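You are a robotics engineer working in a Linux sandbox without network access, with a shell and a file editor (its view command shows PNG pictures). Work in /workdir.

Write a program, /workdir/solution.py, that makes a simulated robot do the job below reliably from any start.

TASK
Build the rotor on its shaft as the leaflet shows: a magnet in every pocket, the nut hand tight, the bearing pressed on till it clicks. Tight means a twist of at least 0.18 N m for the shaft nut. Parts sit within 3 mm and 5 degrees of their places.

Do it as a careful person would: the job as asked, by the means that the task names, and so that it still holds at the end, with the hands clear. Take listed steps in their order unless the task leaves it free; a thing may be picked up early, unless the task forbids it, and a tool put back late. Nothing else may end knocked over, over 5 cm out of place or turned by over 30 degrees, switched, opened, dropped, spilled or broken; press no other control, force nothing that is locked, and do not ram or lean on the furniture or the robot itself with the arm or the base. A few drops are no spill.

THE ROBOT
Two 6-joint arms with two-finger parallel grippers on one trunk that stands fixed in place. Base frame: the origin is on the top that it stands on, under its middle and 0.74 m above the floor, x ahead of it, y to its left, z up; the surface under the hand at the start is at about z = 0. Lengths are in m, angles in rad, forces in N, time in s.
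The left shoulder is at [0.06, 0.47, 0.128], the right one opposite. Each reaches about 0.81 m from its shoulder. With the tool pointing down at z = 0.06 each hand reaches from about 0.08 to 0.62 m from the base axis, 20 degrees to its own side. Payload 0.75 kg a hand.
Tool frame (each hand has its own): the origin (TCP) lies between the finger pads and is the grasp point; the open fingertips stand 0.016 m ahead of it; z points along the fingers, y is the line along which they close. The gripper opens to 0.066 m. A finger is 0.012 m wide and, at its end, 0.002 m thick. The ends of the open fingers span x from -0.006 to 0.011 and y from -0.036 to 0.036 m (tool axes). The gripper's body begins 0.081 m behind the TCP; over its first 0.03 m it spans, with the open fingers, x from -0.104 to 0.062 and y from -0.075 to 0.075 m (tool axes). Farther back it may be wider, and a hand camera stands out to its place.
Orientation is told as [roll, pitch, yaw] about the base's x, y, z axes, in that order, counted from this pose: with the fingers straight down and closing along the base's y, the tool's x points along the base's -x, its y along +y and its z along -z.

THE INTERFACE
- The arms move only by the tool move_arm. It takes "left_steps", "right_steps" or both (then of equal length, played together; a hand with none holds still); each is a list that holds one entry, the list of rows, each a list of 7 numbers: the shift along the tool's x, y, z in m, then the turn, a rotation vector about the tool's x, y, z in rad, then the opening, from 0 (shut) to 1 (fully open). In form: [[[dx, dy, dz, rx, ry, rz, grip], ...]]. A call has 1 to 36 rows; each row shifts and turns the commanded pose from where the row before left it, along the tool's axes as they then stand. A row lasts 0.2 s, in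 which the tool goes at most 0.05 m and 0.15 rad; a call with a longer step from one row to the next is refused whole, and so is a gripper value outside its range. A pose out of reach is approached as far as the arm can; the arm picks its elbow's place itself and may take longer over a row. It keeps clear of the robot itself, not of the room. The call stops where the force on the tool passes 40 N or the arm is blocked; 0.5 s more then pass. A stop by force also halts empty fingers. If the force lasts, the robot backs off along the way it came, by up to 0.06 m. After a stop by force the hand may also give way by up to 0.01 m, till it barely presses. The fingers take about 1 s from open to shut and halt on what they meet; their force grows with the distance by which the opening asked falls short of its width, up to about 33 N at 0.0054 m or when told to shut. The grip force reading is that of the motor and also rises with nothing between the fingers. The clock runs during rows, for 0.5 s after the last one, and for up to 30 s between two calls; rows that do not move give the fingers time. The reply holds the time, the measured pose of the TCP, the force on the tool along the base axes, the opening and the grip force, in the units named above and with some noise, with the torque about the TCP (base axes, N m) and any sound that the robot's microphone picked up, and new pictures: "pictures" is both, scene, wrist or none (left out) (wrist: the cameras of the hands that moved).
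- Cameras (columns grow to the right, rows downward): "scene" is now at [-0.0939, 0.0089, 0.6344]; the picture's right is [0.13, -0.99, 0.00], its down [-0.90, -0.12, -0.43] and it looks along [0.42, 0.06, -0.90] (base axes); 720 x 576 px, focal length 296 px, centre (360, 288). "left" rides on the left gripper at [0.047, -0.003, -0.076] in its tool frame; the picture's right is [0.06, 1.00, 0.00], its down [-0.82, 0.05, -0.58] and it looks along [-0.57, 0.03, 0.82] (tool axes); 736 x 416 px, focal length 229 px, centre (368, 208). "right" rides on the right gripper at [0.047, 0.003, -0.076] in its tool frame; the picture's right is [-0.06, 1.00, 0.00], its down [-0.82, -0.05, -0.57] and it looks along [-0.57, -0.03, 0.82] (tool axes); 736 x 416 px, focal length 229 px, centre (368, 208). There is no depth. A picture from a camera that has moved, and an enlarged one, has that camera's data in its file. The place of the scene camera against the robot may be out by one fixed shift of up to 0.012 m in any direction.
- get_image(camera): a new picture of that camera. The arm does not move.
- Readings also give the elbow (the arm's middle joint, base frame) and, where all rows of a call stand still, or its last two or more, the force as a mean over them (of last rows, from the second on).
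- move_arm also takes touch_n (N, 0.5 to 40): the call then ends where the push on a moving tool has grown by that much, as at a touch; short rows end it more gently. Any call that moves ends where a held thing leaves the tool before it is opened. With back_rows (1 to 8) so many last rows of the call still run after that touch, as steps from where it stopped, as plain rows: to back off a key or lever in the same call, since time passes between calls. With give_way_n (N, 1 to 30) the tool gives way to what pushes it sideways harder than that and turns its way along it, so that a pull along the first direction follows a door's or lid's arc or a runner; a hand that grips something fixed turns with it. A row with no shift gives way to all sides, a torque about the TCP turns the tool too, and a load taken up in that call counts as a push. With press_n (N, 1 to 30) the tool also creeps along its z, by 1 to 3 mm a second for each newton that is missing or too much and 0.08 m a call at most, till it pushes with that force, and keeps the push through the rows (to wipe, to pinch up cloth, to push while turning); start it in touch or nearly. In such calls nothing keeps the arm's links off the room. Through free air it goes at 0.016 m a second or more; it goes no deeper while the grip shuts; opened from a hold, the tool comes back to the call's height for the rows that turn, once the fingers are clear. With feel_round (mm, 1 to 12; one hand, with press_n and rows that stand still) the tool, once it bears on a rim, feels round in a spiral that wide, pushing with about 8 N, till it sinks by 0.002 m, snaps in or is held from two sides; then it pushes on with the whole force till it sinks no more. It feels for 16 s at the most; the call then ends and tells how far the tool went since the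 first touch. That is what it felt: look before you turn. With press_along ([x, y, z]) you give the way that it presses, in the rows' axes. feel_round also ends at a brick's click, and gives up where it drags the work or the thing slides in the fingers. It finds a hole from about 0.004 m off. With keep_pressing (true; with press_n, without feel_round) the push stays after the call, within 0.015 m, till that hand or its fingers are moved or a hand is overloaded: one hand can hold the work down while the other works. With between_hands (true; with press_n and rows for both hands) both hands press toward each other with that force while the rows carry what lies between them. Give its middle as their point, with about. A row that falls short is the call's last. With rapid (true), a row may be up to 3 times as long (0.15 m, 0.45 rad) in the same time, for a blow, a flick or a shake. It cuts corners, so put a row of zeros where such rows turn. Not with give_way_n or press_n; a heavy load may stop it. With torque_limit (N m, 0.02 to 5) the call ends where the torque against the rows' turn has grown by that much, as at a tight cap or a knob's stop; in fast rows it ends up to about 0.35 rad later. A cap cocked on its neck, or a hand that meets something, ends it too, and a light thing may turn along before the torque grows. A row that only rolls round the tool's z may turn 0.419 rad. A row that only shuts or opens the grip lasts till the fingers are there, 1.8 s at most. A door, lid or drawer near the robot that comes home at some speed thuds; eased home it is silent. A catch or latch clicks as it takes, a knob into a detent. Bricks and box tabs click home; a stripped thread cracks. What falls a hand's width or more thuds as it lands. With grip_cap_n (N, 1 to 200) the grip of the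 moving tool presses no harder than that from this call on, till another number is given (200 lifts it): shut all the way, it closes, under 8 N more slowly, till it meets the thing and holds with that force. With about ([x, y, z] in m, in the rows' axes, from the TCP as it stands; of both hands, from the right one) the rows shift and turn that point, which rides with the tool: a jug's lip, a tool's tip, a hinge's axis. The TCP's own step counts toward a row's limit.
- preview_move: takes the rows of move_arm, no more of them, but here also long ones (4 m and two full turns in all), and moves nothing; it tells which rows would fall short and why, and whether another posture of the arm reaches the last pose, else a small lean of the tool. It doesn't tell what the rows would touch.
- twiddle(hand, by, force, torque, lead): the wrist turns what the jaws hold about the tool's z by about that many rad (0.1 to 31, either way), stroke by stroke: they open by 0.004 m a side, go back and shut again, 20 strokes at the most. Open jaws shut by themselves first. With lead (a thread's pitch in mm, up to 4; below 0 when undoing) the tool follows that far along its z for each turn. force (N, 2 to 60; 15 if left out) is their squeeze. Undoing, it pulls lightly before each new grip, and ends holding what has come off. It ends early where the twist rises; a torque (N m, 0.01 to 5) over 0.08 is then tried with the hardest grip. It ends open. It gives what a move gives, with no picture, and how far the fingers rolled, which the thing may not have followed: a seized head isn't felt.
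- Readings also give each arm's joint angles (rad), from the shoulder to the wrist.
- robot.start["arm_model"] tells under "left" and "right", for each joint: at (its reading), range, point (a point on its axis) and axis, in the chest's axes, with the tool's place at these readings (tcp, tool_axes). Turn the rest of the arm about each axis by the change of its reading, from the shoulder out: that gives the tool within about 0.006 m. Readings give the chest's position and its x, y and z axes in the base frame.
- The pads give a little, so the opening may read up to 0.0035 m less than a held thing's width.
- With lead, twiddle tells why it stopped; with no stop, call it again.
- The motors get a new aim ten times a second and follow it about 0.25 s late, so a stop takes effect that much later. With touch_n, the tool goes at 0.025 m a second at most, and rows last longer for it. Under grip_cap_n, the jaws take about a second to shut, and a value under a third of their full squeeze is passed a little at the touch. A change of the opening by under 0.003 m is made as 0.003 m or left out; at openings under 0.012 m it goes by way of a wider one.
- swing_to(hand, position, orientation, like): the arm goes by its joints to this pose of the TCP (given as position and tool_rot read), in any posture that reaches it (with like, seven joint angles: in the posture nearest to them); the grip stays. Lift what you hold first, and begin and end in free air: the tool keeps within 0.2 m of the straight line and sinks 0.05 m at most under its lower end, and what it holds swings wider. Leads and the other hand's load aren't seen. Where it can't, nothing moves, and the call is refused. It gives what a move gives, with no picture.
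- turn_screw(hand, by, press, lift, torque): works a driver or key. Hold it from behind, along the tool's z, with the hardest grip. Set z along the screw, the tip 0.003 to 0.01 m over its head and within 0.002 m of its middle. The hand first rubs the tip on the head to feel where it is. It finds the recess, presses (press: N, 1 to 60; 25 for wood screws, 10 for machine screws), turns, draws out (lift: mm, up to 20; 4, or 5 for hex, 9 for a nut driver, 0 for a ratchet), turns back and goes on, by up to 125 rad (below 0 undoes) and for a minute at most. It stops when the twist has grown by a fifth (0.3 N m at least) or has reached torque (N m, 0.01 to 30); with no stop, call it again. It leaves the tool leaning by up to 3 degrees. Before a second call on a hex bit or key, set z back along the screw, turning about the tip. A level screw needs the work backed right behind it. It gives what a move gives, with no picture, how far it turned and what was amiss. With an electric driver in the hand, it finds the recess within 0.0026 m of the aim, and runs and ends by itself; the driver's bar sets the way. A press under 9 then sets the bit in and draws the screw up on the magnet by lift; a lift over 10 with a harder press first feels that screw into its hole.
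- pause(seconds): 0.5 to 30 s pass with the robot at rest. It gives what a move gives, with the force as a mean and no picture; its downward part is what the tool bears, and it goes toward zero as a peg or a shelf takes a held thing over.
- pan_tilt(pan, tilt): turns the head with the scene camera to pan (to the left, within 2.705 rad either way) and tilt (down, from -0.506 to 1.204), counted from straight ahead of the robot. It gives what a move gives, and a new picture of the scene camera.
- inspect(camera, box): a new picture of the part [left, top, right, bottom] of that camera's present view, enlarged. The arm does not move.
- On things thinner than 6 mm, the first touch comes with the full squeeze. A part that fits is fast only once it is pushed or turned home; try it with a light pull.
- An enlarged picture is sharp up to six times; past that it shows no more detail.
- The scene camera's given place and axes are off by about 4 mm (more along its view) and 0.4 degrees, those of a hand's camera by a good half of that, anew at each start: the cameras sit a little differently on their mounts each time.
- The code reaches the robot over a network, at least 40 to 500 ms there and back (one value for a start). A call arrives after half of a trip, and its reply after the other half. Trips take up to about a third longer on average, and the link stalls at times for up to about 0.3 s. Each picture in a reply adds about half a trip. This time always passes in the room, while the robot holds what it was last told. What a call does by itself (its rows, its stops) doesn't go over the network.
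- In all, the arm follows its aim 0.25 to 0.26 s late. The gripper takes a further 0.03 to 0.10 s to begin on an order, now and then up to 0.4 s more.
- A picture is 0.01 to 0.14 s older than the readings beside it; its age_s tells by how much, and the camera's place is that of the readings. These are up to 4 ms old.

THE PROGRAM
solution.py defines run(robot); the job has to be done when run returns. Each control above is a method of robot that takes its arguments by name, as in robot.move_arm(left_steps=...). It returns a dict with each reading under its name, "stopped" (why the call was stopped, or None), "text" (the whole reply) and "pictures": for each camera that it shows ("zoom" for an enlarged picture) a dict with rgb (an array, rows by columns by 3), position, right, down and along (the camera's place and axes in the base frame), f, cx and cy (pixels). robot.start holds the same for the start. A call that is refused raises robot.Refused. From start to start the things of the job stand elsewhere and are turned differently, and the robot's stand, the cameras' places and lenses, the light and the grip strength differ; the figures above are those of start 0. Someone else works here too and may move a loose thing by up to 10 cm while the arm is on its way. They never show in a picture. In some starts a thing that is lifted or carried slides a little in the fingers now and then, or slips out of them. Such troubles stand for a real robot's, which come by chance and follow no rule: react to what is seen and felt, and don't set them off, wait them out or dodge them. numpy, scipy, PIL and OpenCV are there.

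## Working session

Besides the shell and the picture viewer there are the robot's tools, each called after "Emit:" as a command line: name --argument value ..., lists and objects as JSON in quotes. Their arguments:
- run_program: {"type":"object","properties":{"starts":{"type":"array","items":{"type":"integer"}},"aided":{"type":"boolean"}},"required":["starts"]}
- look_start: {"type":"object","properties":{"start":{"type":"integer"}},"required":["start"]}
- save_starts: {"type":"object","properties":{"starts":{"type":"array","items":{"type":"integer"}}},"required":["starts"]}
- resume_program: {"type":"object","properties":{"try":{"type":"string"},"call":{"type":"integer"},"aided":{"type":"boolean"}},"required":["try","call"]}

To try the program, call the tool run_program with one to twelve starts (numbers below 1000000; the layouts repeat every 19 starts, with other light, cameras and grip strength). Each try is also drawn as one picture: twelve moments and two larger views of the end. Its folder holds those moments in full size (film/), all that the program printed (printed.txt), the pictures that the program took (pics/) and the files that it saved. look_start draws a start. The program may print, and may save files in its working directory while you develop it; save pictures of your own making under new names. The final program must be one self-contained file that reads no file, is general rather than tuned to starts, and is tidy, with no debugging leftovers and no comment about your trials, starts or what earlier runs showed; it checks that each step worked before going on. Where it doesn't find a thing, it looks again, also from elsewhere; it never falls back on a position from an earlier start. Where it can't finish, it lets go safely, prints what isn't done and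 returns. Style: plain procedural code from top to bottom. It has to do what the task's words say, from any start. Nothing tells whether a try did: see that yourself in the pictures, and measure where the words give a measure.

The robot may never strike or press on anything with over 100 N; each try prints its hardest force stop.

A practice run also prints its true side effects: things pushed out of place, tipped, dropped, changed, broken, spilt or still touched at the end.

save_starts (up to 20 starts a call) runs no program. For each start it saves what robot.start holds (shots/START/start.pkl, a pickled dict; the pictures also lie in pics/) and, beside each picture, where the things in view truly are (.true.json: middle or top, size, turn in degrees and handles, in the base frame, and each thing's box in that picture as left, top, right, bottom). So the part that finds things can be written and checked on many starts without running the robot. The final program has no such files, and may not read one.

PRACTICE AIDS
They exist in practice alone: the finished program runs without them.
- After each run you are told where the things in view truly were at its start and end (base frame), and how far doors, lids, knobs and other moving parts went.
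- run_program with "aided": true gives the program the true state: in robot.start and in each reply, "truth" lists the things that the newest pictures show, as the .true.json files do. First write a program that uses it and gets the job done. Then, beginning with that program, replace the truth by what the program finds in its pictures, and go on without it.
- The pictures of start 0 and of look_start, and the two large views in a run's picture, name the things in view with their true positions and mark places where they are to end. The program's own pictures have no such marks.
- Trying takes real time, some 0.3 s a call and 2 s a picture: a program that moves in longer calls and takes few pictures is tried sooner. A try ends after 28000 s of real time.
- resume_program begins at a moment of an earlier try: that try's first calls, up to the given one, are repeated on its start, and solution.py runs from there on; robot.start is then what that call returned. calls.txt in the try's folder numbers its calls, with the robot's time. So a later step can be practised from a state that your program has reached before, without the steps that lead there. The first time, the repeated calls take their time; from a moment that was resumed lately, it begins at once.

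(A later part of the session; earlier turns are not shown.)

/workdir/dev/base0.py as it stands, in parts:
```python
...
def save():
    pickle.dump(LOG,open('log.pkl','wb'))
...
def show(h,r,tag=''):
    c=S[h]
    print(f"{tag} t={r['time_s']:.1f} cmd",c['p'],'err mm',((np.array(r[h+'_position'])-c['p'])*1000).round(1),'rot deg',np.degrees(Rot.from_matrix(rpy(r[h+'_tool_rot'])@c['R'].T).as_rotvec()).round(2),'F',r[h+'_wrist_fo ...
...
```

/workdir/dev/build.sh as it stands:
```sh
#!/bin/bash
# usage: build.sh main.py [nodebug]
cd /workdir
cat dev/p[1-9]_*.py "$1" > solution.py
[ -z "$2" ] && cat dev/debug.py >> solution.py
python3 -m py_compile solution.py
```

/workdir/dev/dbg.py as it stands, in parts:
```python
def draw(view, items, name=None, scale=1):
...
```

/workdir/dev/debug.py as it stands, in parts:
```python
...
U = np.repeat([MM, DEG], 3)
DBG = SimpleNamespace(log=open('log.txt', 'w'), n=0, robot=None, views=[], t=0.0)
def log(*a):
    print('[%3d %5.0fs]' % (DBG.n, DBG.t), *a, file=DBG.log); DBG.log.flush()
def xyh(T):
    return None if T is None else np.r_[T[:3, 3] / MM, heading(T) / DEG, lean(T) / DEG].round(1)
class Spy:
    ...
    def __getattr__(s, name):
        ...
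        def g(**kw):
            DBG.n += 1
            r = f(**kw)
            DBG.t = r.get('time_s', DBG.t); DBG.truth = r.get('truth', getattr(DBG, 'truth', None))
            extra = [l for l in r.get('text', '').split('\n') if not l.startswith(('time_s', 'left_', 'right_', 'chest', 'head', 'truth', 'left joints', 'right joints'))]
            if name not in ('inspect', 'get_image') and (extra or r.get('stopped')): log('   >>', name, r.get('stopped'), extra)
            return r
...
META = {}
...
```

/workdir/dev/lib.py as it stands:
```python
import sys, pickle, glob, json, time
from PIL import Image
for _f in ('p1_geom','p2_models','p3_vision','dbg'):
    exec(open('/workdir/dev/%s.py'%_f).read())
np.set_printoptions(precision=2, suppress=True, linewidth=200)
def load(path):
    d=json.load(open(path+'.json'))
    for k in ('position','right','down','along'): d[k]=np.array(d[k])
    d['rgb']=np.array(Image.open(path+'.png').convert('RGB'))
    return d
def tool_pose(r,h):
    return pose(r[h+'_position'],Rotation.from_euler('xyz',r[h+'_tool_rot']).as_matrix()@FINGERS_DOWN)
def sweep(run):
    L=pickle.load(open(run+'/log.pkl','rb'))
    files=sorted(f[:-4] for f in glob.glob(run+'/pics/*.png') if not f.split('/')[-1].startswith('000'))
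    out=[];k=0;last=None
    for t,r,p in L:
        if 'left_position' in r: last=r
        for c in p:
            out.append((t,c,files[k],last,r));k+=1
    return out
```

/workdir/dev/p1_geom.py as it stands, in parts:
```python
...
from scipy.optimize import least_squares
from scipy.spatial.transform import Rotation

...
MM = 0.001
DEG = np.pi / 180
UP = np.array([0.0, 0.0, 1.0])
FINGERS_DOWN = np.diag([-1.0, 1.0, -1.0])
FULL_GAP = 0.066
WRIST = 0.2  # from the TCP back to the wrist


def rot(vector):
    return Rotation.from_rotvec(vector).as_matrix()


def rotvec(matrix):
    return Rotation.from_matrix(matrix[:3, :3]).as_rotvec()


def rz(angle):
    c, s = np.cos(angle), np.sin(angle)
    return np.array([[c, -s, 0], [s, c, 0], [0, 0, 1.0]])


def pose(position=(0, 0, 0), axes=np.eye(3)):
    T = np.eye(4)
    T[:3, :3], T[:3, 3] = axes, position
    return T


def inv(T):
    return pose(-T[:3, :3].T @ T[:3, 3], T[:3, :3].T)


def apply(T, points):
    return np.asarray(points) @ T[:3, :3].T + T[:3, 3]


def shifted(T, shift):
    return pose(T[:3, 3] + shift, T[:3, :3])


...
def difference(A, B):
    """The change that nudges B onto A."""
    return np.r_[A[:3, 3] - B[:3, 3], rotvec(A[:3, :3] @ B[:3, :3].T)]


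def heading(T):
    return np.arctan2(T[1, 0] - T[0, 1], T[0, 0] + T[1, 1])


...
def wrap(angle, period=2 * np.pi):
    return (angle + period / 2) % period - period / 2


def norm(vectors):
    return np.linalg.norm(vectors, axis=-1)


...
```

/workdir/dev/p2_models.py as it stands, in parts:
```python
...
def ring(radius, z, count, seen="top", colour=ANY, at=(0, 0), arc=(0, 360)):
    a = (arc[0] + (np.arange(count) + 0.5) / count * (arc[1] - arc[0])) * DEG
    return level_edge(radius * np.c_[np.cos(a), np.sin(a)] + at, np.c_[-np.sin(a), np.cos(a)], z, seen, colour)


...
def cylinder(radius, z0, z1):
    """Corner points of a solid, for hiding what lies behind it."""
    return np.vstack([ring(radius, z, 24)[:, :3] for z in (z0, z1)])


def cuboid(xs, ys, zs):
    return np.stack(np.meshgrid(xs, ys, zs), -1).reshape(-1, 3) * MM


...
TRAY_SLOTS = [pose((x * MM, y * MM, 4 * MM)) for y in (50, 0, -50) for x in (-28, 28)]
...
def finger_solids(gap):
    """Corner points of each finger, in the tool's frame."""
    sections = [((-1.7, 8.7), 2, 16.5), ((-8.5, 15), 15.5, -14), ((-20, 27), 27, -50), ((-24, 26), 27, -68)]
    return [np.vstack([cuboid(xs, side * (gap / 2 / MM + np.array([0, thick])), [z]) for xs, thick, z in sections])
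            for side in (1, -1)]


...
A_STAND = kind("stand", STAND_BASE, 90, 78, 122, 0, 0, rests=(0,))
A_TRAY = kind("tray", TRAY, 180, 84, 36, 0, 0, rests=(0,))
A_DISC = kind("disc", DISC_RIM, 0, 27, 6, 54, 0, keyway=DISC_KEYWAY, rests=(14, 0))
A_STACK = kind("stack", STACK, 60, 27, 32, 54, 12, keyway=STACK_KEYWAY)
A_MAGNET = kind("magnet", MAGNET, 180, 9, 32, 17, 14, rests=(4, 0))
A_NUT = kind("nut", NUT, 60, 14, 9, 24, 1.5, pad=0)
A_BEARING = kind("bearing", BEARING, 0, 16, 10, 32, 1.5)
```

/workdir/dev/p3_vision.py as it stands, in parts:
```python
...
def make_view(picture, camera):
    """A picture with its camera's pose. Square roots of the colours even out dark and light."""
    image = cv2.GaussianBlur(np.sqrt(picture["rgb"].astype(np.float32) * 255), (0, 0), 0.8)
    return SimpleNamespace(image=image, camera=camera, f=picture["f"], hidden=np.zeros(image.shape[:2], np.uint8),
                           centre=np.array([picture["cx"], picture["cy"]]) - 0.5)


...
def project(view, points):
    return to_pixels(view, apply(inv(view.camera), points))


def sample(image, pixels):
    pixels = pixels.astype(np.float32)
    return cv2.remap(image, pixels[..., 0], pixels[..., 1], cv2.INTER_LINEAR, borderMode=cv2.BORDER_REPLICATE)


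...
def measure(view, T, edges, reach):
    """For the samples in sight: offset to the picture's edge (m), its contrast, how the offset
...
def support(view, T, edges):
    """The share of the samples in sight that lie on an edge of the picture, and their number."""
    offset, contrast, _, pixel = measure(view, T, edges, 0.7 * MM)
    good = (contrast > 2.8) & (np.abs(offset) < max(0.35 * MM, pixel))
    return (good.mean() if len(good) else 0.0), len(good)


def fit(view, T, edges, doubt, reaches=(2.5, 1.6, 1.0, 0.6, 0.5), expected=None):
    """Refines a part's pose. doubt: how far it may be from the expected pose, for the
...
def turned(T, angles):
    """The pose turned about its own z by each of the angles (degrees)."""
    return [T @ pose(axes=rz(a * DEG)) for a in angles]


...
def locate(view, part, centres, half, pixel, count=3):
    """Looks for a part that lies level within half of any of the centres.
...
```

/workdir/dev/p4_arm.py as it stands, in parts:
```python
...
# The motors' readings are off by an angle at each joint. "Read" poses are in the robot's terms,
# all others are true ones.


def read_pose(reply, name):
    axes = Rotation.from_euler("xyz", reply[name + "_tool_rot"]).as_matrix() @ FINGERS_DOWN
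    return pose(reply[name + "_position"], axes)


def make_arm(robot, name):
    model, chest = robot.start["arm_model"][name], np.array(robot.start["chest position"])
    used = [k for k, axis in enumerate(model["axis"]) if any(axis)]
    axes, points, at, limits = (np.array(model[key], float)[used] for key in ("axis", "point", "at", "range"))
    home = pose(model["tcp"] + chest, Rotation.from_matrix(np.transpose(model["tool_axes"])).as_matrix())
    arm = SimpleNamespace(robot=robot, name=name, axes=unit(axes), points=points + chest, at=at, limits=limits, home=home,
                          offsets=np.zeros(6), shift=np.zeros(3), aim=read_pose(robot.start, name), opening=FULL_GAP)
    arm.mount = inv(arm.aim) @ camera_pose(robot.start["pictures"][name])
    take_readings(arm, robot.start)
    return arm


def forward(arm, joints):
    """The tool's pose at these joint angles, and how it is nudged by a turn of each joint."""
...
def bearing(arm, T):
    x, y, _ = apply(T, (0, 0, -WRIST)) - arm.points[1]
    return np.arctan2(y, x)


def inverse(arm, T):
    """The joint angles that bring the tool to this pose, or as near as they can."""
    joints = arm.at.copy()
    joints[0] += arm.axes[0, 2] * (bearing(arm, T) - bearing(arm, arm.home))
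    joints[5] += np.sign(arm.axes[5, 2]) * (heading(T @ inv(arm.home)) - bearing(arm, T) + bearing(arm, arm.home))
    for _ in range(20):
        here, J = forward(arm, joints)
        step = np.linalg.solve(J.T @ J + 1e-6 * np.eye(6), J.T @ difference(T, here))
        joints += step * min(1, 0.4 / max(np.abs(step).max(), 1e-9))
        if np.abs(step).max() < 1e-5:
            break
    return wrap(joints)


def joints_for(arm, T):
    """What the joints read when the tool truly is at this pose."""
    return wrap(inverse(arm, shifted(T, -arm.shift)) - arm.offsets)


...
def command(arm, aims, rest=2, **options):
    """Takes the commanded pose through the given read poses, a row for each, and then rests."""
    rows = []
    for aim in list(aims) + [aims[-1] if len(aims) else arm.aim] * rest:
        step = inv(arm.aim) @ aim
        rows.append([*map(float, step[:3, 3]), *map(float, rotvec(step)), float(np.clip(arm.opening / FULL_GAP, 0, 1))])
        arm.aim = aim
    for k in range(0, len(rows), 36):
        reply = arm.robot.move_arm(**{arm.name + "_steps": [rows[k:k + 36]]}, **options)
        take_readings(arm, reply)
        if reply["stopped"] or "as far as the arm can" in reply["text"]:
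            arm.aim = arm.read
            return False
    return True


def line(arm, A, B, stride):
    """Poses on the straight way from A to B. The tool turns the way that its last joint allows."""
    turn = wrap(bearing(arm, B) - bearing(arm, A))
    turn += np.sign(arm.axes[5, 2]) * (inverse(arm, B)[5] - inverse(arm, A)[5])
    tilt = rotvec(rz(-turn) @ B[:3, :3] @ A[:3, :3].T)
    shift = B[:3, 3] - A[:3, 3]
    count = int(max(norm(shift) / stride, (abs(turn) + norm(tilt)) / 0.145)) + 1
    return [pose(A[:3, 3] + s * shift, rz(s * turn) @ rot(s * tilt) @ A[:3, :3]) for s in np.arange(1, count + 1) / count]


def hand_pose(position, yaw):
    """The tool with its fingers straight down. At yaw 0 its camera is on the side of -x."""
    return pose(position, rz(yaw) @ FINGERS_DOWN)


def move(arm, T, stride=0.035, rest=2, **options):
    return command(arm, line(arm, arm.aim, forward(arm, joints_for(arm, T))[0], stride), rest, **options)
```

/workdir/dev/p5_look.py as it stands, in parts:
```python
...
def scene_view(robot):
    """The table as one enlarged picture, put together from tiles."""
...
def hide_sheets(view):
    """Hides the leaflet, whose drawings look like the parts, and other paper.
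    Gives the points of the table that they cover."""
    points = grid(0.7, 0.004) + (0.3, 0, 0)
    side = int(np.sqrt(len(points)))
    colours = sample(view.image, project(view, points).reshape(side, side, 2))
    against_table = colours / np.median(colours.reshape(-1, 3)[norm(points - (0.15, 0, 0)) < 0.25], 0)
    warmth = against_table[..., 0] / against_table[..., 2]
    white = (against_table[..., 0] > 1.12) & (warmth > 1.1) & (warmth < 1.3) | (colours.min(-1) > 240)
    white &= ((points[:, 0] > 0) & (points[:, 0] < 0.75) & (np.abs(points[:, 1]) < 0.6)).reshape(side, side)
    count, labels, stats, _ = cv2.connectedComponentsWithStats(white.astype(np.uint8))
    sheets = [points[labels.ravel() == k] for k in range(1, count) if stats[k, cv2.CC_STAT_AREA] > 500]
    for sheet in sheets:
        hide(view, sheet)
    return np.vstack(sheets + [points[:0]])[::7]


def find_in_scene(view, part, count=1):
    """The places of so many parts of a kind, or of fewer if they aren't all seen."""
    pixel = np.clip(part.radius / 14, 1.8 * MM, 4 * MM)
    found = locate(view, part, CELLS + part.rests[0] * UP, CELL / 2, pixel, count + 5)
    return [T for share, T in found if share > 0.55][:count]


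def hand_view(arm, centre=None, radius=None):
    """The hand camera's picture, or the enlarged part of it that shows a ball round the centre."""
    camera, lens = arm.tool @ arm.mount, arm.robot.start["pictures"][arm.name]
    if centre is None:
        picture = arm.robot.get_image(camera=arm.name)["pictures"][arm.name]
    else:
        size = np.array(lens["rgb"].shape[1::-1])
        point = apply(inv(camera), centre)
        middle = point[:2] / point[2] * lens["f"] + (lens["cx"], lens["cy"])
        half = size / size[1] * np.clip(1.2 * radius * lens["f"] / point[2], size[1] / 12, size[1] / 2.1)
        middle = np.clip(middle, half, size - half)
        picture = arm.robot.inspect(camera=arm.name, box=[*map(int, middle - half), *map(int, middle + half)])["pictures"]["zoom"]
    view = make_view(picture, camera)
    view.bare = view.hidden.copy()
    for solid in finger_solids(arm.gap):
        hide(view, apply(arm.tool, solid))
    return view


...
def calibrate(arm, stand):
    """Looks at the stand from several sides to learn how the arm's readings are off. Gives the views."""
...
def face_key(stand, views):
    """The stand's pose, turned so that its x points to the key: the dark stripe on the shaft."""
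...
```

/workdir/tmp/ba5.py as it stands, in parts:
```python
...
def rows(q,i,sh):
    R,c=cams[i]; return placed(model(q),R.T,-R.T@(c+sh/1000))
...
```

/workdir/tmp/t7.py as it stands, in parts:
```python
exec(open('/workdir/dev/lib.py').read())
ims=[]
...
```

```bash
cd /workdir; grep -A1 preview runs/009_start12/log.txt | grep -v '^--' | sed 's/.*preview_move None//; s/right hand would fall short: row 1 (row 1://; s/; no clear.*//' | paste - - | cut -c1-130
cat > dev/show.py <<'E'
# usage: show.py run n1 n2 ... (call numbers) [-c cols] [-s scale] [-r raw]
exec(open('/workdir/dev/lib.py').read())
import argparse
ap=argparse.ArgumentParser();ap.add_argument('run');ap.add_argument('ns',nargs='*',type=int);ap.add_argument('-c',type=int,default=3);ap.add_argument('-s',type=float,default=0.7);ap.add_argument('-r',action='store_true');ap.add_argument('-o',default='/workdir/tmp/m.png');ap.add_argument('-k',type=int,default=3)
a=ap.parse_args()
run=a.run if a.run.startswith('runs') else 'runs/'+a.run
M=pickle.load(open(run+'/meta.pkl','rb'))
files=sorted(f for f in glob.glob(run+'/pics/*.png') if not f.split('/')[-1].startswith('000'))
P=M.get('pics',{})
ims=[]
for n in a.ns:
    m=M[n]
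    f=run+'/scene_%03d.jpg'%n
    if not glob.glob(f): f=files[P[n]]
    rgb=np.array(Image.open(f).convert('RGB'))
    v=make_view(dict(rgb=rgb,**m['pic']),m['camera'])
    im=draw(v,[] if a.r else [(T,e.astype(float)) for r,T,e in m['items'][:a.k]])
    cv2.putText(im,'%d '%n+' '.join('%.2f'%r[0] for r,T,e in m['items'][:a.k]),(5,22),0,0.7,(255,255,0),2)
    ims.append(cv2.resize(im,(int(736*a.s),int(416*a.s)) if im.shape[1]<1000 else (int(720*a.s*2),int(576*a.s*2)),interpolation=cv2.INTER_AREA))
while len(ims)%a.c: ims.append(ims[-1]*0)
Image.fromarray(np.vstack([np.hstack(ims[k:k+a.c]) for k in range(0,len(ims),a.c)])).save(a.o)
E
python3 - <<'E'
s=open('/workdir/dev/debug.py').read()
s=s.replace("            DBG.t = r.get","            if name in ('inspect', 'get_image', 'pan_tilt') or r.get('pictures'):\n                META.setdefault('pics', {})[DBG.n] = DBG.p; DBG.p += len(r['pictures'])\n            DBG.t = r.get")
s=s.replace("views=[], t=0.0)","views=[], t=0.0, p=0)")
open('/workdir/dev/debug.py','w').write(s)
E
ls runs/009_start12/pics | tr '\n' ' '; head -30 runs/009_start12/calls.txt | cut -c1-100
```

```text
 ['every row is in reach']	[ 57    89s] 0.14 0.05
 [" the arm would meet the robot's body; short by 0.017 m and 0.105 rad	[ 58    89s] 0.1 0.05
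 [" the arm would meet the robot's body; short by 0.07 m and 0.419 rad	[ 59    89s] 0.06 0.05
 [" the arm would meet the robot's body; short by 0.097 m and 0.576 rad	[ 60    89s] 0.03 0.05
 [" the arm would meet the robot's body; short by 0.119 m and 0.681 rad	[ 61    89s] 0.0 0.05
 ['every row is in reach']	[ 62    89s] 0.14 0.1
 ['every row is in reach']	[ 63    89s] 0.1 0.1
 [" the arm would meet the robot's body; short by 0.052 m and 0.314 rad	[ 64    89s] 0.06 0.1
 [" the arm would meet the robot's body; short by 0.082 m and 0.506 rad	[ 65    89s] 0.03 0.1
 [" the arm would meet the robot's body; short by 0.107 m and 0.628 rad	[ 66    89s] 0.0 0.1
 ['every row is in reach']	[ 67    89s] 0.14 0.15
 ['every row is in reach']	[ 68    89s] 0.1 0.15
 [" the arm would meet the robot's body; short by 0.031 m and 0.192 rad	[ 69    89s] 0.06 0.15
 [" the arm would meet the robot's body; short by 0.066 m and 0.401 rad	[ 70    89s] 0.03 0.15
 [" the arm would meet the robot's body; short by 0.093 m and 0.559 rad	[ 71    89s] 0.0 0.15
 ['every row is in reach']	[ 72    89s] 0.14 0.2
 ['every row is in reach']	[ 73    89s] 0.1 0.2
 ['every row is in reach']	[ 74    89s] 0.06 0.2
 [" the arm would meet the robot's body; short by 0.05 m and 0.314 rad	[ 75    89s] 0.03 0.2
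 [" the arm would meet the robot's body; short by 0.08 m and 0.489 rad	[ 76    89s] 0.0 0.2
000_left.json 000_left.png 000_right.json 000_right.png 000_scene.json 000_scene.png 003_scene.json 003_scene.png 004_scene.json 004_scene.png 005_zoom.json 005_zoom.png 006_zoom.json 006_zoom.png 007_zoom.json 007_zoom.png 008_zoom.json 008_zoom.png 009_zoom.json 009_zoom.png 010_zoom.json 010_zoom.png 011_left.json 011_left.png 014_zoom.json 014_zoom.png 017_zoom.json 017_zoom.png 019_zoom.json 019_zoom.png 022_zoom.json 022_zoom.png 027_zoom.json 027_zoom.png 032_zoom.json 032_zoom.png 037_zoom.json 037_zoom.png 042_zoom.json 042_zoom.png 046_right.json 046_right.png 048_zoom.json 048_zoom.png 051_zoom.json 051_zoom.png 053_zoom.json 053_zoom.png 056_zoom.json 056_zoom.png 061_zoom.json 061_zoom.png 066_zoom.json 066_zoom.png 1 1.8 s move_arm
2 3.7 s move_arm
3 5.0 s pan_tilt
4 5.2 s get_image
5 5.5 s inspect
6 5.8 s inspect
7 6.1 s inspect
8 6.3 s inspect
9 6.6 s inspect
10 6.8 s inspect
11 16.9 s get_image
12 20.7 s move_arm
13 20.9 s inspect
14 23.8 s move_arm
15 24.0 s inspect
16 27.4 s move_arm
17 27.5 s inspect
18 30.0 s move_arm
19 30.2 s inspect
20 32.4 s move_arm
21 34.1 s move_arm
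22 35.8 s move_arm
23 36.1 s inspect
24 37.9 s move_arm
25 39.5 s move_arm
26 41.2 s move_arm
27 41.4 s inspect
28 43.2 s move_arm
29 44.9 s move_arm
30 46.6 s move_arm
```

```bash
cd /workdir; python3 - <<'E'
s=open('dev/p4_arm.py').read()
s=s.replace("offsets=np.zeros(6), shift=np.zeros(3), aim=read_pose(robot.start, name), opening=FULL_GAP)","offsets=np.zeros(6), shift=np.zeros(3), lag=np.array([-FRICTION, FRICTION]),\n                          aim=read_pose(robot.start, name), opening=FULL_GAP)")
s=s.replace("# all others are true ones.\n","# all others are true ones. Each joint trails its command, by a lag that is learnt for either way.\n\nFRICTION = np.array([3, 10, 5, 3, 4, 4]) * 1e-3\nFINEST = np.array([0.8, 3, 1.2, 1.5, 1.5, 4]) * 1e-3  # a joint isn't asked to turn by less\n")
a=s.index('def line(')
s=s[:a]+'''def line(arm, A, B, stride):
    """Poses on the straight way from A to B. The tool turns the way that its last joint allows."""
    turn = wrap(bearing(arm, B) - bearing(arm, A))
    turn += np.sign(arm.axes[5, 2]) * (inverse(arm, B)[5] - inverse(arm, A)[5])
    tilt = rotvec(rz(-turn) @ B[:3, :3] @ A[:3, :3].T)
    shift = B[:3, 3] - A[:3, 3]
    count = int(max(norm(shift) / stride, (abs(turn) + norm(tilt)) / 0.125)) + 1
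    return [pose(A[:3, 3] + s * shift, rz(s * turn) @ rot(s * tilt) @ A[:3, :3]) for s in np.arange(1, count + 1) / count]


def hand_pose(position, yaw):
    """The tool with its fingers straight down. At yaw 0 its camera is on the side of -x."""
    return pose(position, rz(yaw) @ FINGERS_DOWN)


def drive(arm, path, rest=2, learn=True, **options):
    """Takes the joints through a path of readings, with each command ahead by the joint's lag."""
    aims, reached, sense = [], arm.joints, np.zeros(6)
    for joints in path:
        going = np.abs(joints - reached) > FINEST
        sense, reached = np.where(going, np.sign(joints - reached), sense), np.where(going, joints, reached)
        aims.append(forward(arm, joints + arm.lag.mean(0) + sense * np.diff(arm.lag, axis=0)[0] / 2)[0])
    done = command(arm, aims, rest, **options)
    if done and learn:
        short = np.clip(path[-1] - arm.joints, -0.03, 0.03)
        arm.lag += short * np.where(np.array([[-1], [1]]) == sense, 0.8, 0.3 * np.abs(sense))
        half = np.clip(np.diff(arm.lag, axis=0)[0] / 2, 0.3 * FRICTION, 2.5 * FRICTION)
        arm.lag = arm.lag.mean(0) + [-half, half]
    return done


def move(arm, T, stride=0.035, **options):
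    return drive(arm, [joints_for(arm, P) for P in line(arm, arm.tool, T, stride)], **options)


def settle(arm, T, slack, tries=8):
    """Brings the tool to within slack of the pose: sideways (mm), in height (mm), in turn (degrees)."""
    weights = 1 / (np.repeat(slack, (2, 1, 3)) * np.repeat([MM, DEG], 3))
    for _ in range(tries):
        miss = difference(T, arm.tool) * weights
        if max(norm(miss[:2]), abs(miss[2]), norm(miss[3:])) < 1:
            return True
        J = forward(arm, arm.joints + arm.offsets)[1] * weights[:, None]
        step = np.linalg.solve(J.T @ J + np.diag((0.025 / FINEST) ** 2), J.T @ miss)
        for _ in range(2):
            free = np.abs(step) > FINEST
            step = np.linalg.solve((J * free).T @ (J * free) + np.diag((0.025 / FINEST) ** 2), (J * free).T @ miss)
        drive(arm, [arm.joints + step])
    return False


'''
s=s.replace("""        step = inv(arm.aim) @ aim
        rows.append([*map(float, step[:3, 3]), *map(float, rotvec(step)), float(np.clip(arm.opening / FULL_GAP, 0, 1))])
        arm.aim = aim
""","""        whole = inv(arm.aim) @ aim
        count = int(max(norm(whole[:3, 3]) / 0.049, norm(rotvec(whole)) / 0.149)) + 1
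        for k in range(count):
            shift = rot(-rotvec(whole) * k / count) @ whole[:3, 3] / count
            rows.append([*map(float, shift), *map(float, rotvec(whole) / count), float(np.clip(arm.opening / FULL_GAP, 0, 1))])
        arm.aim = aim
""")
open('dev/p4_arm.py','w').write(s)
E
cat > dev/f3.py <<'E'
def run(robot):
    arm=make_arm(robot,'right')
    rng=np.random.default_rng(0)
    S=np.array([0.2,-0.03,0.04])
    def e(T): 
        d=difference(T,arm.tool); b=bearing(arm,arm.tool)
        return np.r_[rz(-b)@d[:3],rz(-b)@d[3:]]/U
    o=drive
    for k in range(10):
        T=hand_pose((0.2,-0.25,0.15),0); move(arm,T)
        a=k*np.pi/3+0.5
        T=hand_pose(S+rz(a)@(0.02,0,0.14),a+np.pi); move(arm,T); log('far ',e(T))
        T=shifted(T,-0.02*UP); move(arm,T,0.01); log('down',e(T))
        for i in range(8):
            if settle(arm,T,(0.4,0.7,0.7),1): break
            log('   s',e(T))
        T=shifted(T,-0.004*UP); move(arm,T,0.001); log('-4  ',e(T),(arm.lag*1000).round(0).tolist())
E
dev/build.sh dev/f3.py
```

```text
(no output)
```

Emit:
run_program --starts '[3]' --aided true

```text
start 3: the program ran to its end; ended at 198 s after 111 calls; force stops 0; side effects: none; picture: runs/010_start3/film.png
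truly, at the start (base frame, m): lamination stack middle [0.286, 0.175, 0.016], turned -36.0 degrees; brass end disc middle [0.165, 0.142, 0.017], turned -120.0 degrees; brass end disc middle [0.167, 0.238, 0.017], turned -44.0 degrees; magnet blank middle [0.172, -0.14, 0.02], turned -90.0 degrees; magnet blank middle [0.172, -0.19, 0.02], turned -90.0 degrees; magnet blank middle [0.172, -0.24, 0.02], turned -90.0 degrees; magnet blank middle [0.228, -0.14, 0.02], turned -90.0 degrees; magnet blank middle [0.228, -0.19, 0.02], turned -90.0 degrees; magnet blank middle [0.228, -0.24, 0.02], turned -90.0 degrees; shaft nut middle [0.36, -0.293, 0.005], turned -162.0 degrees; rotor bearing middle [0.319, 0.057, 0.005], turned -38.0 degrees; rotor leaflet middle [0.513, -0.037, 0.133], turned -87.0 degrees
truly, at the end (base frame, m): lamination stack middle [0.286, 0.175, 0.016], turned -36.0 degrees; brass end disc middle [0.165, 0.142, 0.017], turned -120.0 degrees; brass end disc middle [0.167, 0.238, 0.017], turned -44.0 degrees; magnet blank middle [0.172, -0.14, 0.02], turned -90.0 degrees; magnet blank middle [0.172, -0.19, 0.02], turned -90.0 degrees; magnet blank middle [0.172, -0.24, 0.02], turned -90.0 degrees; magnet blank middle [0.228, -0.14, 0.02], turned -90.0 degrees; magnet blank middle [0.228, -0.19, 0.02], turned -90.0 degrees; magnet blank middle [0.228, -0.24, 0.02], turned -90.0 degrees; shaft nut middle [0.36, -0.293, 0.005], turned -162.0 degrees; rotor bearing middle [0.319, 0.057, 0.005], turned -38.0 degrees; rotor leaflet middle [0.513, -0.037, 0.133], turned -87.0 degrees
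```

```bash
cd /workdir; cut -c12-150 runs/010_start3/log.txt
```

```text
] far  [ 1.3   1.99  2.1   0.35 -0.47  0.25]
]    >> move_arm None ['the right wrist leant on something, up to 4 N']
] down [-0.27 -1.1  -1.8   0.08  0.08  0.02]
]    s [-0.62 -0.38 -0.5   0.11  0.29  0.25]
]    s [ 0.76  0.21 -0.4  -0.11 -0.13 -0.38]
]    s [ 0.57  0.15 -0.4  -0.15 -0.17  0.25]
]    s [-0.4  -0.41 -0.3   0.15  0.17  0.25]
]    s [ 0.07  0.07 -0.5  -0.08 -0.08  0.25]
] -4   [-0.85 -0.03 -2.1  -0.02  0.32  0.14] [[-3.0, -8.0, -6.0, 1.0, -7.0, -4.0], [2.0, 10.0, 10.0, 3.0, -4.0, 2.0]]
] far  [-1.34 -0.07  2.7   0.17 -0.19 -0.08]
] down [-0.49 -0.12  0.6   0.11 -0.39 -0.02]
]    s [-0.37 -0.19  2.8   0.22 -0.36  0.26]
]    s [-0.49 -0.12  2.6   0.2  -0.3   0.21]
]    s [-0.12 -0.64  2.4  -0.34 -0.28 -0.37]
]    s [ 0.21 -0.01 -0.3  -0.13  0.02  0.15]
] -4   [ 0.16  0.5  -1.4   0.08  0.14  0.26] [[-4.0, -22.0, -3.0, -0.0, -8.0, -1.0], [2.0, -1.0, 13.0, 4.0, -1.0, 4.0]]
] far  [ 2.96  0.58 -0.4   0.21 -0.3  -0.24]
] down [ 0.47  0.21  0.5   0.23 -0.24 -0.07]
]    s [-1.16  1.21 -0.7  -0.11  0.03  0.28]
]    s [-1.45  1.14 -0.3  -0.08  0.14  0.28]
]    s [-0.96 -1.01  0.6  -0.    0.   -0.07]
]    s [ 0.7  -0.25  3.7  -0.   -0.42 -0.07]
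]    s [-1.1  -0.11  0.4   0.06  0.22 -0.07]
]    s [-0.5  -0.05  0.3   0.11 -0.03 -0.07]
]    s [-0.3  -0.    0.1   0.11 -0.03 -0.07]
] -4   [-0.94  0.03 -0.5  -0.06  0.2   0.05] [[-3.0, -19.0, -10.0, -2.0, -2.0, -6.0], [2.0, 4.0, 8.0, 4.0, 4.0, 5.0]]
] far  [ 2.86 10.14  1.    0.18 -0.61  5.21]
] down [-1.77  9.34 -3.8   0.43  0.72  4.24]
]    s [-0.64  8.74 -2.6   0.42  0.56  4.12]
]    s [-0.61  6.24 -2.7  -0.15  0.41  4.24]
]    s [-0.3   6.96 -2.1   0.21  0.36  4.07]
]    s [-0.74  6.72 -1.8   0.21  0.2   4.07]
]    s [ 0.87  5.53 -1.6   0.01  0.32  3.55]
]    s [ 0.18  5.74 -1.7   0.08 -0.08  3.55]
]    s [ 1.62  5.44 -1.8  -0.08 -0.08  3.15]
]    s [ 0.07  6.13 -1.1   0.2   0.04  3.15]
]    >> move_arm stopped in row 9 (right hand): the arm was blocked (hand on the other arm); the commanded pose is now the measured one ['s
] -4   [-0.12  6.07 -4.1   0.18  0.56  3.38] [[67.0, -8.0, -10.0, 6.0, -6.0, -176.0], [82.0, 24.0, 7.0, 20.0, 0.0, -156.0]]
]    >> move_arm None ['stops so far: 1']
]    >> move_arm None ['stops so far: 1']
] far  [ -4.   -28.29   5.6   -0.29  -0.72 -12.88]
]    >> move_arm None ['stops so far: 1']
] down [ -2.37 -19.6    1.5    0.22  -0.29 -10.47]
]    >> move_arm None ['stops so far: 1']
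]    s [ 0.08 -9.83  0.7   0.22 -0.1  -7.84]
]    >> move_arm None ['stops so far: 1']
]    s [ 0.48 -4.39  0.6  -0.18 -0.18 -5.95]
]    >> move_arm None ['stops so far: 1']
]    s [ 0.48 -2.08  0.5  -0.12 -0.17 -5.09]
]    >> move_arm None ['stops so far: 1']
]    s [ 0.36 -1.07  0.6  -0.11 -0.04 -3.83]
]    >> move_arm None ['stops so far: 1']
]    s [ 0.2   0.04  0.4   0.2  -0.05 -2.97]
]    >> move_arm None ['stops so far: 1']
]    s [ 0.2   0.04  0.3  -0.14  0.07 -1.76]
]    >> move_arm None ['stops so far: 1']
]    s [ 0.03 -2.97  0.2  -0.14  0.08 -1.42]
]    >> move_arm None ['stops so far: 1']
]    s [-0.71  0.26  0.2   0.26  0.32 -0.16]
]    >> move_arm None ['stops so far: 1']
] -4   [-0.59  0.83 -0.7   0.11  0.22 -0.33] [[-4.0, -16.0, -1.0, -1.0, -0.0, -17.0], [8.0, 6.0, 7.0, 2.0, 3.0, 3.0]]
]    >> move_arm None ['stops so far: 1']
]    >> move_arm None ['stops so far: 1']
] far  [ 1.51 -3.05  1.7  -0.03 -0.17 -1.12]
]    >> move_arm None ['stops so far: 1']
] down [-0.17  1.02  0.1  -0.06 -0.28  0.25]
]    >> move_arm None ['stops so far: 1']
]    s [-0.32 -1.79  2.4   0.07 -0.25  0.02]
]    >> move_arm None ['stops so far: 1']
]    s [ 1.09  0.21  2.1  -0.04 -0.52 -0.26]
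]    >> move_arm None ['stops so far: 1']
]    s [-0.56  0.35 -1.    0.03  0.17  0.25]
]    >> move_arm None ['stops so far: 1']
]    s [0.29 0.34 0.1  0.   0.   0.25]
]    >> move_arm None ['stops so far: 1']
]    s [ 0.52  0.32  0.1  -0.01 -0.06  0.25]
]    >> move_arm None ['stops so far: 1']
]    s [ 0.07  0.37 -2.4  -0.    0.    0.25]
]    >> move_arm None ['stops so far: 1']
]    s [0.36 0.15 0.7  0.02 0.11 0.25]
]    >> move_arm None ['stops so far: 1']
]    s [ 0.77  0.2   0.5  -0.    0.   -0.15]
]    >> move_arm None ['stops so far: 1']
] -4   [ 0.23  0.21 -1.1  -0.04 -0.22  0.02] [[-3.0, -17.0, -3.0, -3.0, -3.0, 3.0], [0.0, 4.0, 7.0, -1.0, 6.0, 9.0]]
]    >> move_arm None ['stops so far: 1']
]    >> move_arm None ['stops so far: 1']
] far  [ 1.03  1.26  2.5   0.1  -0.32  0.31]
]    >> move_arm None ['stops so far: 1']
] down [-1.28 -1.24 -4.7   0.03  0.2  -0.03]
]    >> move_arm None ['stops so far: 1']
]    s [-0.36 -1.13  1.1   0.08 -0.08 -0.03]
]    >> move_arm None ['stops so far: 1']
]    s [-0.36 -0.82  1.2   0.08 -0.08  0.08]
]    >> move_arm None ['stops so far: 1']
]    s [-0.53 -0.34  1.4   0.08 -0.08  0.14]
]    >> move_arm None ['stops so far: 1']
]    s [ 0.39 -0.55  1.3   0.17 -0.24  0.14]
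]    >> move_arm None ['stops so far: 1']
]    s [ 0.29 -0.27  1.2   0.09 -0.16  0.14]
]    >> move_arm None ['stops so far: 1']
]    s [-0.21 -0.34  0.7   0.08 -0.08  0.14]
]    >> move_arm None ['stops so far: 1']
]    s [-0.56 -0.25  0.6   0.12 -0.03  0.14]
]    >> move_arm None ['stops so far: 1']
]    s [-0.47 -0.22  0.6   0.12 -0.03  0.14]
]    >> move_arm None ['stops so far: 1']
] -4   [ 0.69  0.72  2.8  -0.03 -0.2   0.02] [[-4.0, -9.0, -11.0, -4.0, 1.0, -3.0], [-0.0, 7.0, 6.0, -2.0, 10.0, 5.0]]
]    >> move_arm None ['stops so far: 1']
]    >> move_arm None ['stops so far: 1']
] far  [ 1.04 -0.7   0.7   0.31 -0.03  0.03]
]    >> move_arm None ['stops so far: 1']
] down [-0.84 -0.02  1.3   0.11  0.03  0.03]
]    >> move_arm None ['stops so far: 1']
]    s [ 1.76  0.04  0.    0.1  -0.8   0.04]
]    >> move_arm None ['stops so far: 1']
]    s [-1.24  0.28  1.   -0.03  0.11  0.03]
]    >> move_arm None ['stops so far: 1']
]    s [-0.01  0.34  2.3   0.06 -0.22  0.03]
]    >> move_arm None ['stops so far: 1']
]    s [-0.25  0.79  0.8   0.06  0.02 -0.02]
]    >> move_arm None ['stops so far: 1']
]    s [-0.37  0.86  0.6   0.08  0.14 -0.48]
]    >> move_arm None ['stops so far: 1']
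]    s [-1.26  0.69 -1.2   0.14  0.34  0.04]
]    >> move_arm None ['stops so far: 1']
]    s [ 1.03  0.03  1.7  -0.17 -0.23  0.04]
]    >> move_arm None ['stops so far: 1']
]    s [-0.5   0.92 -0.5   0.19  0.17 -0.25]
]    >> move_arm None ['stops so far: 1']
] -4   [ 0.31  0.33 -1.1  -0.11 -0.03 -0.14] [[-6.0, -16.0, -15.0, -2.0, 4.0, -5.0], [-1.0, 5.0, -4.0, -0.0, 11.0, 3.0]]
]    >> move_arm None ['stops so far: 1']
]    >> move_arm None ['stops so far: 1']
] far  [ 0.74  1.12  0.3  -0.03 -0.11  0.05]
]    >> move_arm None ['stops so far: 1']
] down [ 0.94  0.76 -0.5  -0.    0.   -0.18]
]    >> move_arm None ['stops so far: 1']
]    s [ 0.29 -0.67  1.7   0.14 -0.34 -0.13]
]    >> move_arm None ['stops so far: 1']
]    s [ 0.38  0.91  1.5   0.09 -0.32  0.05]
]    >> move_arm None ['stops so far: 1']
]    s [ 0.23 -0.06  1.3   0.17 -0.23 -0.13]
]    >> move_arm None ['stops so far: 1']
]    s [ 0.19  0.45  1.1  -0.2  -0.3  -0.18]
]    >> move_arm None ['stops so far: 1']
]    s [-0.1   1.51  0.8   0.08 -0.14 -0.07]
]    >> move_arm None ['stops so far: 1']
]    s [-0.28 -0.1   0.7   0.02 -0.13 -0.24]
]    >> move_arm None ['stops so far: 1']
]    s [-0.28 -0.1   0.5   0.02 -0.13 -0.24]
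]    >> move_arm None ['stops so far: 1']
] -4   [-0.76 -0.23 -1.4   0.16  0.13 -0.36] [[-5.0, -14.0, -17.0, -1.0, 9.0, -4.0], [1.0, 6.0, -4.0, 1.0, 14.0, 7.0]]
]    >> move_arm None ['stops so far: 1']
]    >> move_arm None ['stops so far: 1']
] far  [ 2.09  6.    1.8   0.18 -0.53  4.53]
]    >> move_arm None ['stops so far: 1']
] down [-0.84  3.98 -1.2   0.28 -0.13  2.46]
]    >> move_arm None ['stops so far: 1']
]    s [-0.49  2.1   0.4   0.08 -0.08  1.78]
]    >> move_arm None ['stops so far: 1']
]    s [-0.71  2.14  0.6   0.16 -0.    1.66]
]    >> move_arm None ['stops so far: 1']
]    s [0.21 2.2  1.   0.12 0.12 1.03]
]    >> move_arm None ['stops so far: 1']
]    s [ 1.47  0.37 -0.7  -0.37 -0.36  1.03]
]    >> move_arm None ['stops so far: 1']
]    s [ 1.37  1.07 -0.7  -0.13 -0.28  0.86]
]    >> move_arm None ['stops so far: 1']
]    s [-0.83  1.48 -0.4  -0.04  0.37  0.86]
]    >> move_arm None ['stops so far: 1']
]    s [-1.08  1.62 -0.3   0.    0.41  0.86]
]    >> move_arm None ['stops so far: 1']
]    s [-0.27  2.79 -0.4   0.36  0.04  0.46]
]    >> move_arm None ['stops so far: 1']
] -4   [-1.85  3.58 -3.1   0.53  0.68  0.34] [[22.0, -9.0, -16.0, -2.0, 1.0, -103.0], [37.0, 5.0, 5.0, 7.0, 3.0, -83.0]]
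```

```bash
cd /workdir; python3 - <<'E'
s=open('dev/p4_arm.py').read()
s=s.replace("arm.lag = arm.lag.mean(0) + [-half, half]","arm.lag = np.clip(arm.lag.mean(0), -LOADED, LOADED) + [-half, half]")
s=s.replace("FINEST =","LOADED = np.array([8, 45, 45, 15, 20, 15]) * 1e-3  # the most that a load adds to the lag\nFINEST =")
s=s.replace('''def inverse(arm, T):
    """The joint angles that bring the tool to this pose, or as near as they can."""
    joints = arm.at.copy()
    joints[0] += arm.axes[0, 2] * (bearing(arm, T) - bearing(arm, arm.home))
    joints[5] += np.sign(arm.axes[5, 2]) * (heading(T @ inv(arm.home)) - bearing(arm, T) + bearing(arm, arm.home))
''','''def roll(arm, T):
    """About the last joint's angle for this pose."""
    turn = heading(T @ inv(arm.home)) - bearing(arm, T) + bearing(arm, arm.home)
    return wrap(arm.at[5] + np.sign(arm.axes[5, 2]) * turn)


def inverse(arm, T):
    """The joint angles that bring the tool to this pose, or as near as they can."""
    joints = np.r_[arm.at[:5], roll(arm, T)]
    joints[0] += arm.axes[0, 2] * (bearing(arm, T) - bearing(arm, arm.home))
''')
s=s.replace("(inverse(arm, B)[5] - inverse(arm, A)[5])","(joints_for(arm, B)[5] - joints_for(arm, A)[5])")
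s+='''def spare_reach(arm, T):
    return STRETCH - norm(apply(T, (0, 0, -WRIST)) - arm.shift - arm.points[1])


def within_reach(arm, T):
    """The pose, drawn toward the shoulder if need be."""
    while spare_reach(arm, T) < 0.005:
        T = shifted(T, rz(bearing(arm, T)) @ (-0.003, 0, 0))
    return T


def at_height(T, z):
    return shifted(T, (z - T[2, 3]) * UP)


def travel(arm, T, height=CRUISE):
    """Up, across and down to the pose."""
    start, end = (within_reach(arm, at_height(P, max(height, P[2, 3]))) for P in (arm.tool, T))
    if arm.tool[2, 3] < height - 0.01:
        move(arm, start, 0.02, rest=0, learn=False)
    move(arm, end, rest=1)
    if norm(end[:3, 3] - T[:3, 3]) > 0.001:
        move(arm, T, 0.02)


def park(arm):
    place = hand_pose((0.27, np.sign(arm.points[1, 1]) * 0.44, 0.22), 0)
    if norm(arm.tool[:3, 3] - place[:3, 3]) > 0.04:
        travel(arm, place)


def set_opening(arm, gap):
    arm.opening = gap
    command(arm, [], rest=3)


'''
open('dev/p4_arm.py','w').write(s)
s=open('dev/p1_geom.py').read()
s=s.replace("WRIST = 0.2  # from the TCP back to the wrist\n","TIPS = 0.0163  # from the TCP on to the fingertips\nWRIST = 0.2  # from the TCP back to the wrist\nSTRETCH = 0.6  # the farthest that the wrist goes from the shoulder\nCRUISE = 0.175  # the TCP's height on the way, clear of the shaft with any part in the hand\n")
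s=s.replace("from scipy.spatial.transform","from scipy.spatial import ConvexHull\nfrom scipy.spatial.transform")
open('dev/p1_geom.py','w').write(s)
s=open('dev/p5_look.py').read()
s=s.replace("    Gives the points of the table that they cover.","    Gives, for each sheet, the points of the table that it covers.").replace("    return np.vstack(sheets + [points[:0]])[::7]\n","    return sheets\n")
s=s.replace("    view.bare = view.hidden.copy()\n","")
s=s.replace('''    return [T for share, T in found if share > 0.55][:count]
''','''    return [T for share, T in found if share > 0.55 and coloured_like(view, part, T)][:count]
''')
s=s.replace('''def find_in_scene(''','''def coloured_like(view, part, T):
    """Discs and tray are yellow, the other things are not."""
    pixels = project(view, apply(T, ring(0.6 * part.radius / MM, min(part.height / MM, 12), 24)[:, :3]))
    red, _, blue = sample(view.image, pixels[None])[0].T
    return (np.median(red / blue) > 1.2) == (part in (A_DISC, A_TRAY))


def find_in_scene(''')
s=s.replace("part in (A_DISC, A_TRAY)","part is A_DISC or part is A_TRAY")
open('dev/p5_look.py','w').write(s)
s=open('dev/debug.py').read()
s=s.replace("'chest', 'head',","'chest', 'head', 'stops so far',")
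open('dev/debug.py','w').write(s)
E
cat > dev/p6_plan.py <<'E'
# ---------------------------------------------------------------- choosing hand and grasp


def filled(xs, ys, zs):
    return cuboid(*(np.linspace(low, high, int((high - low) / 10) + 2) for low, high in (xs, ys)), zs)


BODY = np.vstack([filled((-35, 35), (-75, 75), (-75, -112)), filled((30, 65), (-12, 12), (-72, -100)),
                  filled((-110, -30), (-24, 24), (-100, -150))])
POLE = np.vstack([cylinder(62, 0, 0), cylinder(62, 500, 500) - (0.175, 0, 0)])


def obstacles(job, but=None):
    """The planes that bound each solid on the table. Left out: the rotor, or the part at that pose."""
    solids = [POLE, apply(job.stand, cuboid((-55, 55), (-55, 55), (0, 16))), apply(job.tray, cuboid((-44, 44), (-90, 90), (0, 13)))]
    solids += [cylinder(85, 0, 200) + arm.points[0] * (1, 1, 0) for arm in job.arms]
    solids += [np.vstack([sheet, sheet + (0.07, 0, 0.27)]) for sheet in job.sheets]
    if but is not job.stand:
        solids += [apply(job.stand, cylinder(*size)) for size in ((28, 0, 88), (15, 0, 110), (7, 0, 123))]
    for part in LOOSE:
        shape = cylinder(part.radius / MM, 0, part.height / MM)
        solids += [apply(P, shape) for P in job.lying[part.name] if P is not but]
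    return [ConvexHull(points).equations for points in solids]


def clearance(solids, points):
    return min((points @ planes[:, :3].T + planes[:, 3]).max(1).min() for planes in solids)


def room(arm, T, gap, solids):
    """How far the tool at this pose is from the nearest limit: a solid, the arm's reach, the last joint's end."""
    corners = np.array(finger_solids(gap)).reshape(2, -1, 4, 3)
    fingers = np.linspace(corners[:, :-1], corners[:, 1:], 4).reshape(-1, 3)
    spare_roll = arm.limits[5, 1] - abs(roll(arm, T) - arm.offsets[5]) - 4 * DEG
    return min(clearance(solids, apply(T, BODY)), 3 * clearance(solids, apply(T, fingers)), spare_reach(arm, T), 0.1 * spare_roll)


def open_for(part):
    return min(part.width + 0.012, FULL_GAP)


def grasp_pose(part, P, turn):
    """The tool's pose to hold the part that is at P, turned so far about the part's axis."""
    return P @ pose(axes=rz(turn)) @ hand_pose((part.pad, 0, part.tips + TIPS), 0)


def grasp_turns(part):
    return np.arange(0, 360, part.period if part is A_NUT or part is A_MAGNET else 10) * DEG


def rooms(job, arm, part, P, rise, but):
    """The room at P and on the way up from there, for each of the part's grasps."""
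    solids = obstacles(job, but)
    tools = [grasp_pose(part, P, turn) for turn in grasp_turns(part)]
    return np.array([min(room(arm, T, open_for(part), solids), spare_reach(arm, shifted(T, rise * UP))) for T in tools])


def rooms_to_take(job, arm, part, P):
    return rooms(job, arm, part, P, 0.025, P)


def rooms_to_mount(job, arm, part, seat):
    rise = 0.04 if part is A_MAGNET else A_STAND.height + 0.006 - seat[2, 3]
    return rooms(job, arm, part, seat, rise, job.stand)


def merit(room_left):
    """More room is better, but beyond 25 mm hardly so."""
    return np.minimum(room_left, 0.025 + 0.05 * (room_left - 0.025))


E
python3 - <<'E'
s=open('/workdir/dev/p2_models.py').read()
s=s.replace('32, 1.5)\n','32, 1.5)\nLOOSE = (A_DISC, A_STACK, A_MAGNET, A_NUT, A_BEARING)\n')
open('/workdir/dev/p2_models.py','w').write(s)
E
cat > dev/f4.py <<'E'
def see_keyway(view, part, T):
    options = turned(T, np.arange(0, 360, part.period or 3))
    shares = []
    for P in options:
        offset, contrast, _, pixel = measure(view, P, part.keyway, 0.8 * MM)
        shares.append(np.sum(np.sqrt(contrast) * np.exp(-(offset / (0.5*MM)) ** 2)) / len(part.keyway))
    log('keyway', np.sort(shares)[::-1][:12])
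    T = options[np.argmax(shares)]
    edges = np.vstack([part.outline, part.keyway])
    T = fit(view, T, edges, (1, 1, 1, 0.3, 0.3, 5), (1, 0.6, 0.5, 0.4))
    support(view,T,edges)
    return T

def see_lying(arm, part, P, half=0.02):
    view = hand_view(arm, P[:3,3] + part.height/2*UP, max(part.radius,part.height/2) + half)
    share, T = locate(view, part, [np.r_[P[:2, 3], z] for z in part.rests], half, max(0.001, part.radius / 25))[0]
    if part.keyway is not None: T = see_keyway(view, part, T)
    log('lying',part.name,share,xyh(T))
    return T

def see_held(arm, part, held):
    P = arm.tool @ held
    view = hand_view(arm, apply(P,(0,0,part.height/2)), max(part.radius,part.height/2) + 0.008)
    edges = part.outline if part.keyway is None else np.vstack([part.outline, part.keyway])
    T = fit(view, P, edges, (3, 3, 3, 3, 3, 3))
    log('held',part.name,'%.2f %d'%support(view,T,edges),difference(inv(arm.tool)@T,held)/U,'at',xyh(T))
    return inv(arm.tool) @ T

def state(arm,tag,T=None):
    r=arm.reply
    log(tag,'z %.1f'%(arm.tool[2,3]/MM),None if T is None else difference(arm.tool,T)/U,'F',r.get(arm.name+'_mean force'),'gap',arm.gap,r[arm.name+'_gripper_force'])

def use(job,arm):
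    for other in job.arms:
        if other is not arm: park(other)

def pick(job,part,P,seat):
    arm=max(job.arms,key=lambda a:merit(min(rooms_to_take(job,a,part,P).max(),rooms_to_mount(job,a,part,seat).max())))
    use(job,arm)
    arm.opening=open_for(part)
    k=merit(rooms_to_take(job,arm,part,P)).argmax()
    T=grasp_pose(part,P,grasp_turns(part)[k])
    travel(arm,at_height(T,0.075))
    Q=see_lying(arm,part,P,0.02 if part is not A_MAGNET else 0.008)
    job.lying[part.name]=[x for x in job.lying[part.name] if x is not P]
    a=rooms_to_take(job,arm,part,Q); b=rooms_to_mount(job,arm,part,seat)
    k=merit(np.minimum(a,b) if part.keyway is not None else a).argmax()
    log('rooms',arm.name,a[k]/MM,b[k]/MM)
    T=grasp_pose(part,Q,grasp_turns(part)[k])
    move(arm,at_height(T,0.075))
    H=shifted(T,(part.height-part.tips+0.005)*UP)
    move(arm,H,0.01); settle(arm,H,(1,2,1))
    Q2=see_lying(arm,part,Q,0.005)
    if part.period and part.keyway is None: Q2=min(turned(Q2,np.arange(0,360,part.period)),key=lambda X:abs(wrap(heading(X)-heading(Q))))
    T=grasp_pose(part,Q2,grasp_turns(part)[k])
    move(arm,T,0.004); state(arm,'down',T); settle(arm,T,(0.8,0.8,1)); state(arm,'settled',T)
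    held=inv(arm.tool)@Q2
    set_opening(arm,0); state(arm,'shut',T)
    held=see_held(arm,part,held)
    move(arm,shifted(T,0.03*UP),0.006); state(arm,'lifted',shifted(T,0.03*UP))
    held=see_held(arm,part,held)
    return arm,held

def onto(job,arm,part,held,seat):
    at=lambda z:at_height(seat,z*MM)@inv(held)
    travel(arm,at(135)); settle(arm,at(132),(1,2,1)); state(arm,'above',at(132))
    held=see_held(arm,part,held)
    hand_view(arm)
    move(arm,at(104),0.005); settle(arm,at(104),(0.5,1.5,0.7)); state(arm,'104',at(104))
    held=see_held(arm,part,held)
    for z in [95,85,75,60,seat[2,3]/MM-3]:
        if z<seat[2,3]/MM-3.1: continue
        move(arm,at(z),0.003,learn=False,rest=3); state(arm,'z%d'%z,at(z))
    held=see_held(arm,part,held)
    set_opening(arm,open_for(part)); state(arm,'open',at(seat[2,3]/MM))
    move(arm,at_height(arm.tool,0.15),0.01)
    see_held(arm,part,inv(arm.tool)@seat)

def setup(robot):
    job=SimpleNamespace(robot=robot,arms=[make_arm(robot,n) for n in('left','right')])
    for arm in job.arms: park(arm)
    robot.pan_tilt(pan=0.0,tilt=1.15)
    view=scene_view(robot)
    job.sheets=hide_sheets(view)
    stand=find_in_scene(view,A_STAND)[0]
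    stand=pose((*stand[:2,3],0),rz(heading(stand)))
    job.tray=find_in_scene(view,A_TRAY)[0]
    job.lying={p.name:find_in_scene(view,p,2 if p is A_DISC else 1) for p in (A_DISC,A_STACK,A_NUT,A_BEARING)}
    job.lying['magnet']=[job.tray@T for T in TRAY_SLOTS]
    views=[]
    for arm in job.arms[::-1]:
        use(job,arm)
        views+=calibrate(arm,stand)
    job.stand=face_key(stand,views)
    return job

def run(robot):
    job=setup(robot)
    for part,z in ((A_DISC,43.3),(A_STACK,49.3)):
        seat=at_height(job.stand,z*MM)
        arm,held=pick(job,part,job.lying[part.name][0],seat)
        onto(job,arm,part,held,seat)
    stack=job.stand@pose((0,0,0.0493))
    for k in range(3):
        seat=stack@pose(axes=rz((30+60*k)*DEG))@pose((0.02074,0,0),rz(np.pi))
        arm,held=pick(job,A_MAGNET,job.lying['magnet'][0],seat)
        if (held[:3,:3]@[1,0,0])[0]>0: held=held@pose(axes=rz(np.pi))
        at=lambda z:at_height(seat,z*MM)@inv(held)
        travel(arm,at(100)); move(arm,at(87),0.005); settle(arm,at(85),(1,1,1))
        held=see_held(arm,A_MAGNET,held)
        see_held(arm,A_STACK,inv(arm.tool)@stack)
        settle(arm,at(84),(0.4,1,0.7)); state(arm,'above',at(84))
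        for z in (79,74,70):
            move(arm,at(z),0.002,learn=False,rest=3); state(arm,'z%d'%z,at(z))
        held=see_held(arm,A_MAGNET,held)
        set_opening(arm,0.025)
        move(arm,at_height(arm.tool,0.13),0.01)
        see_held(arm,A_STACK,inv(arm.tool)@stack)
E
dev/build.sh dev/f4.py
```

```text
(no output)
```

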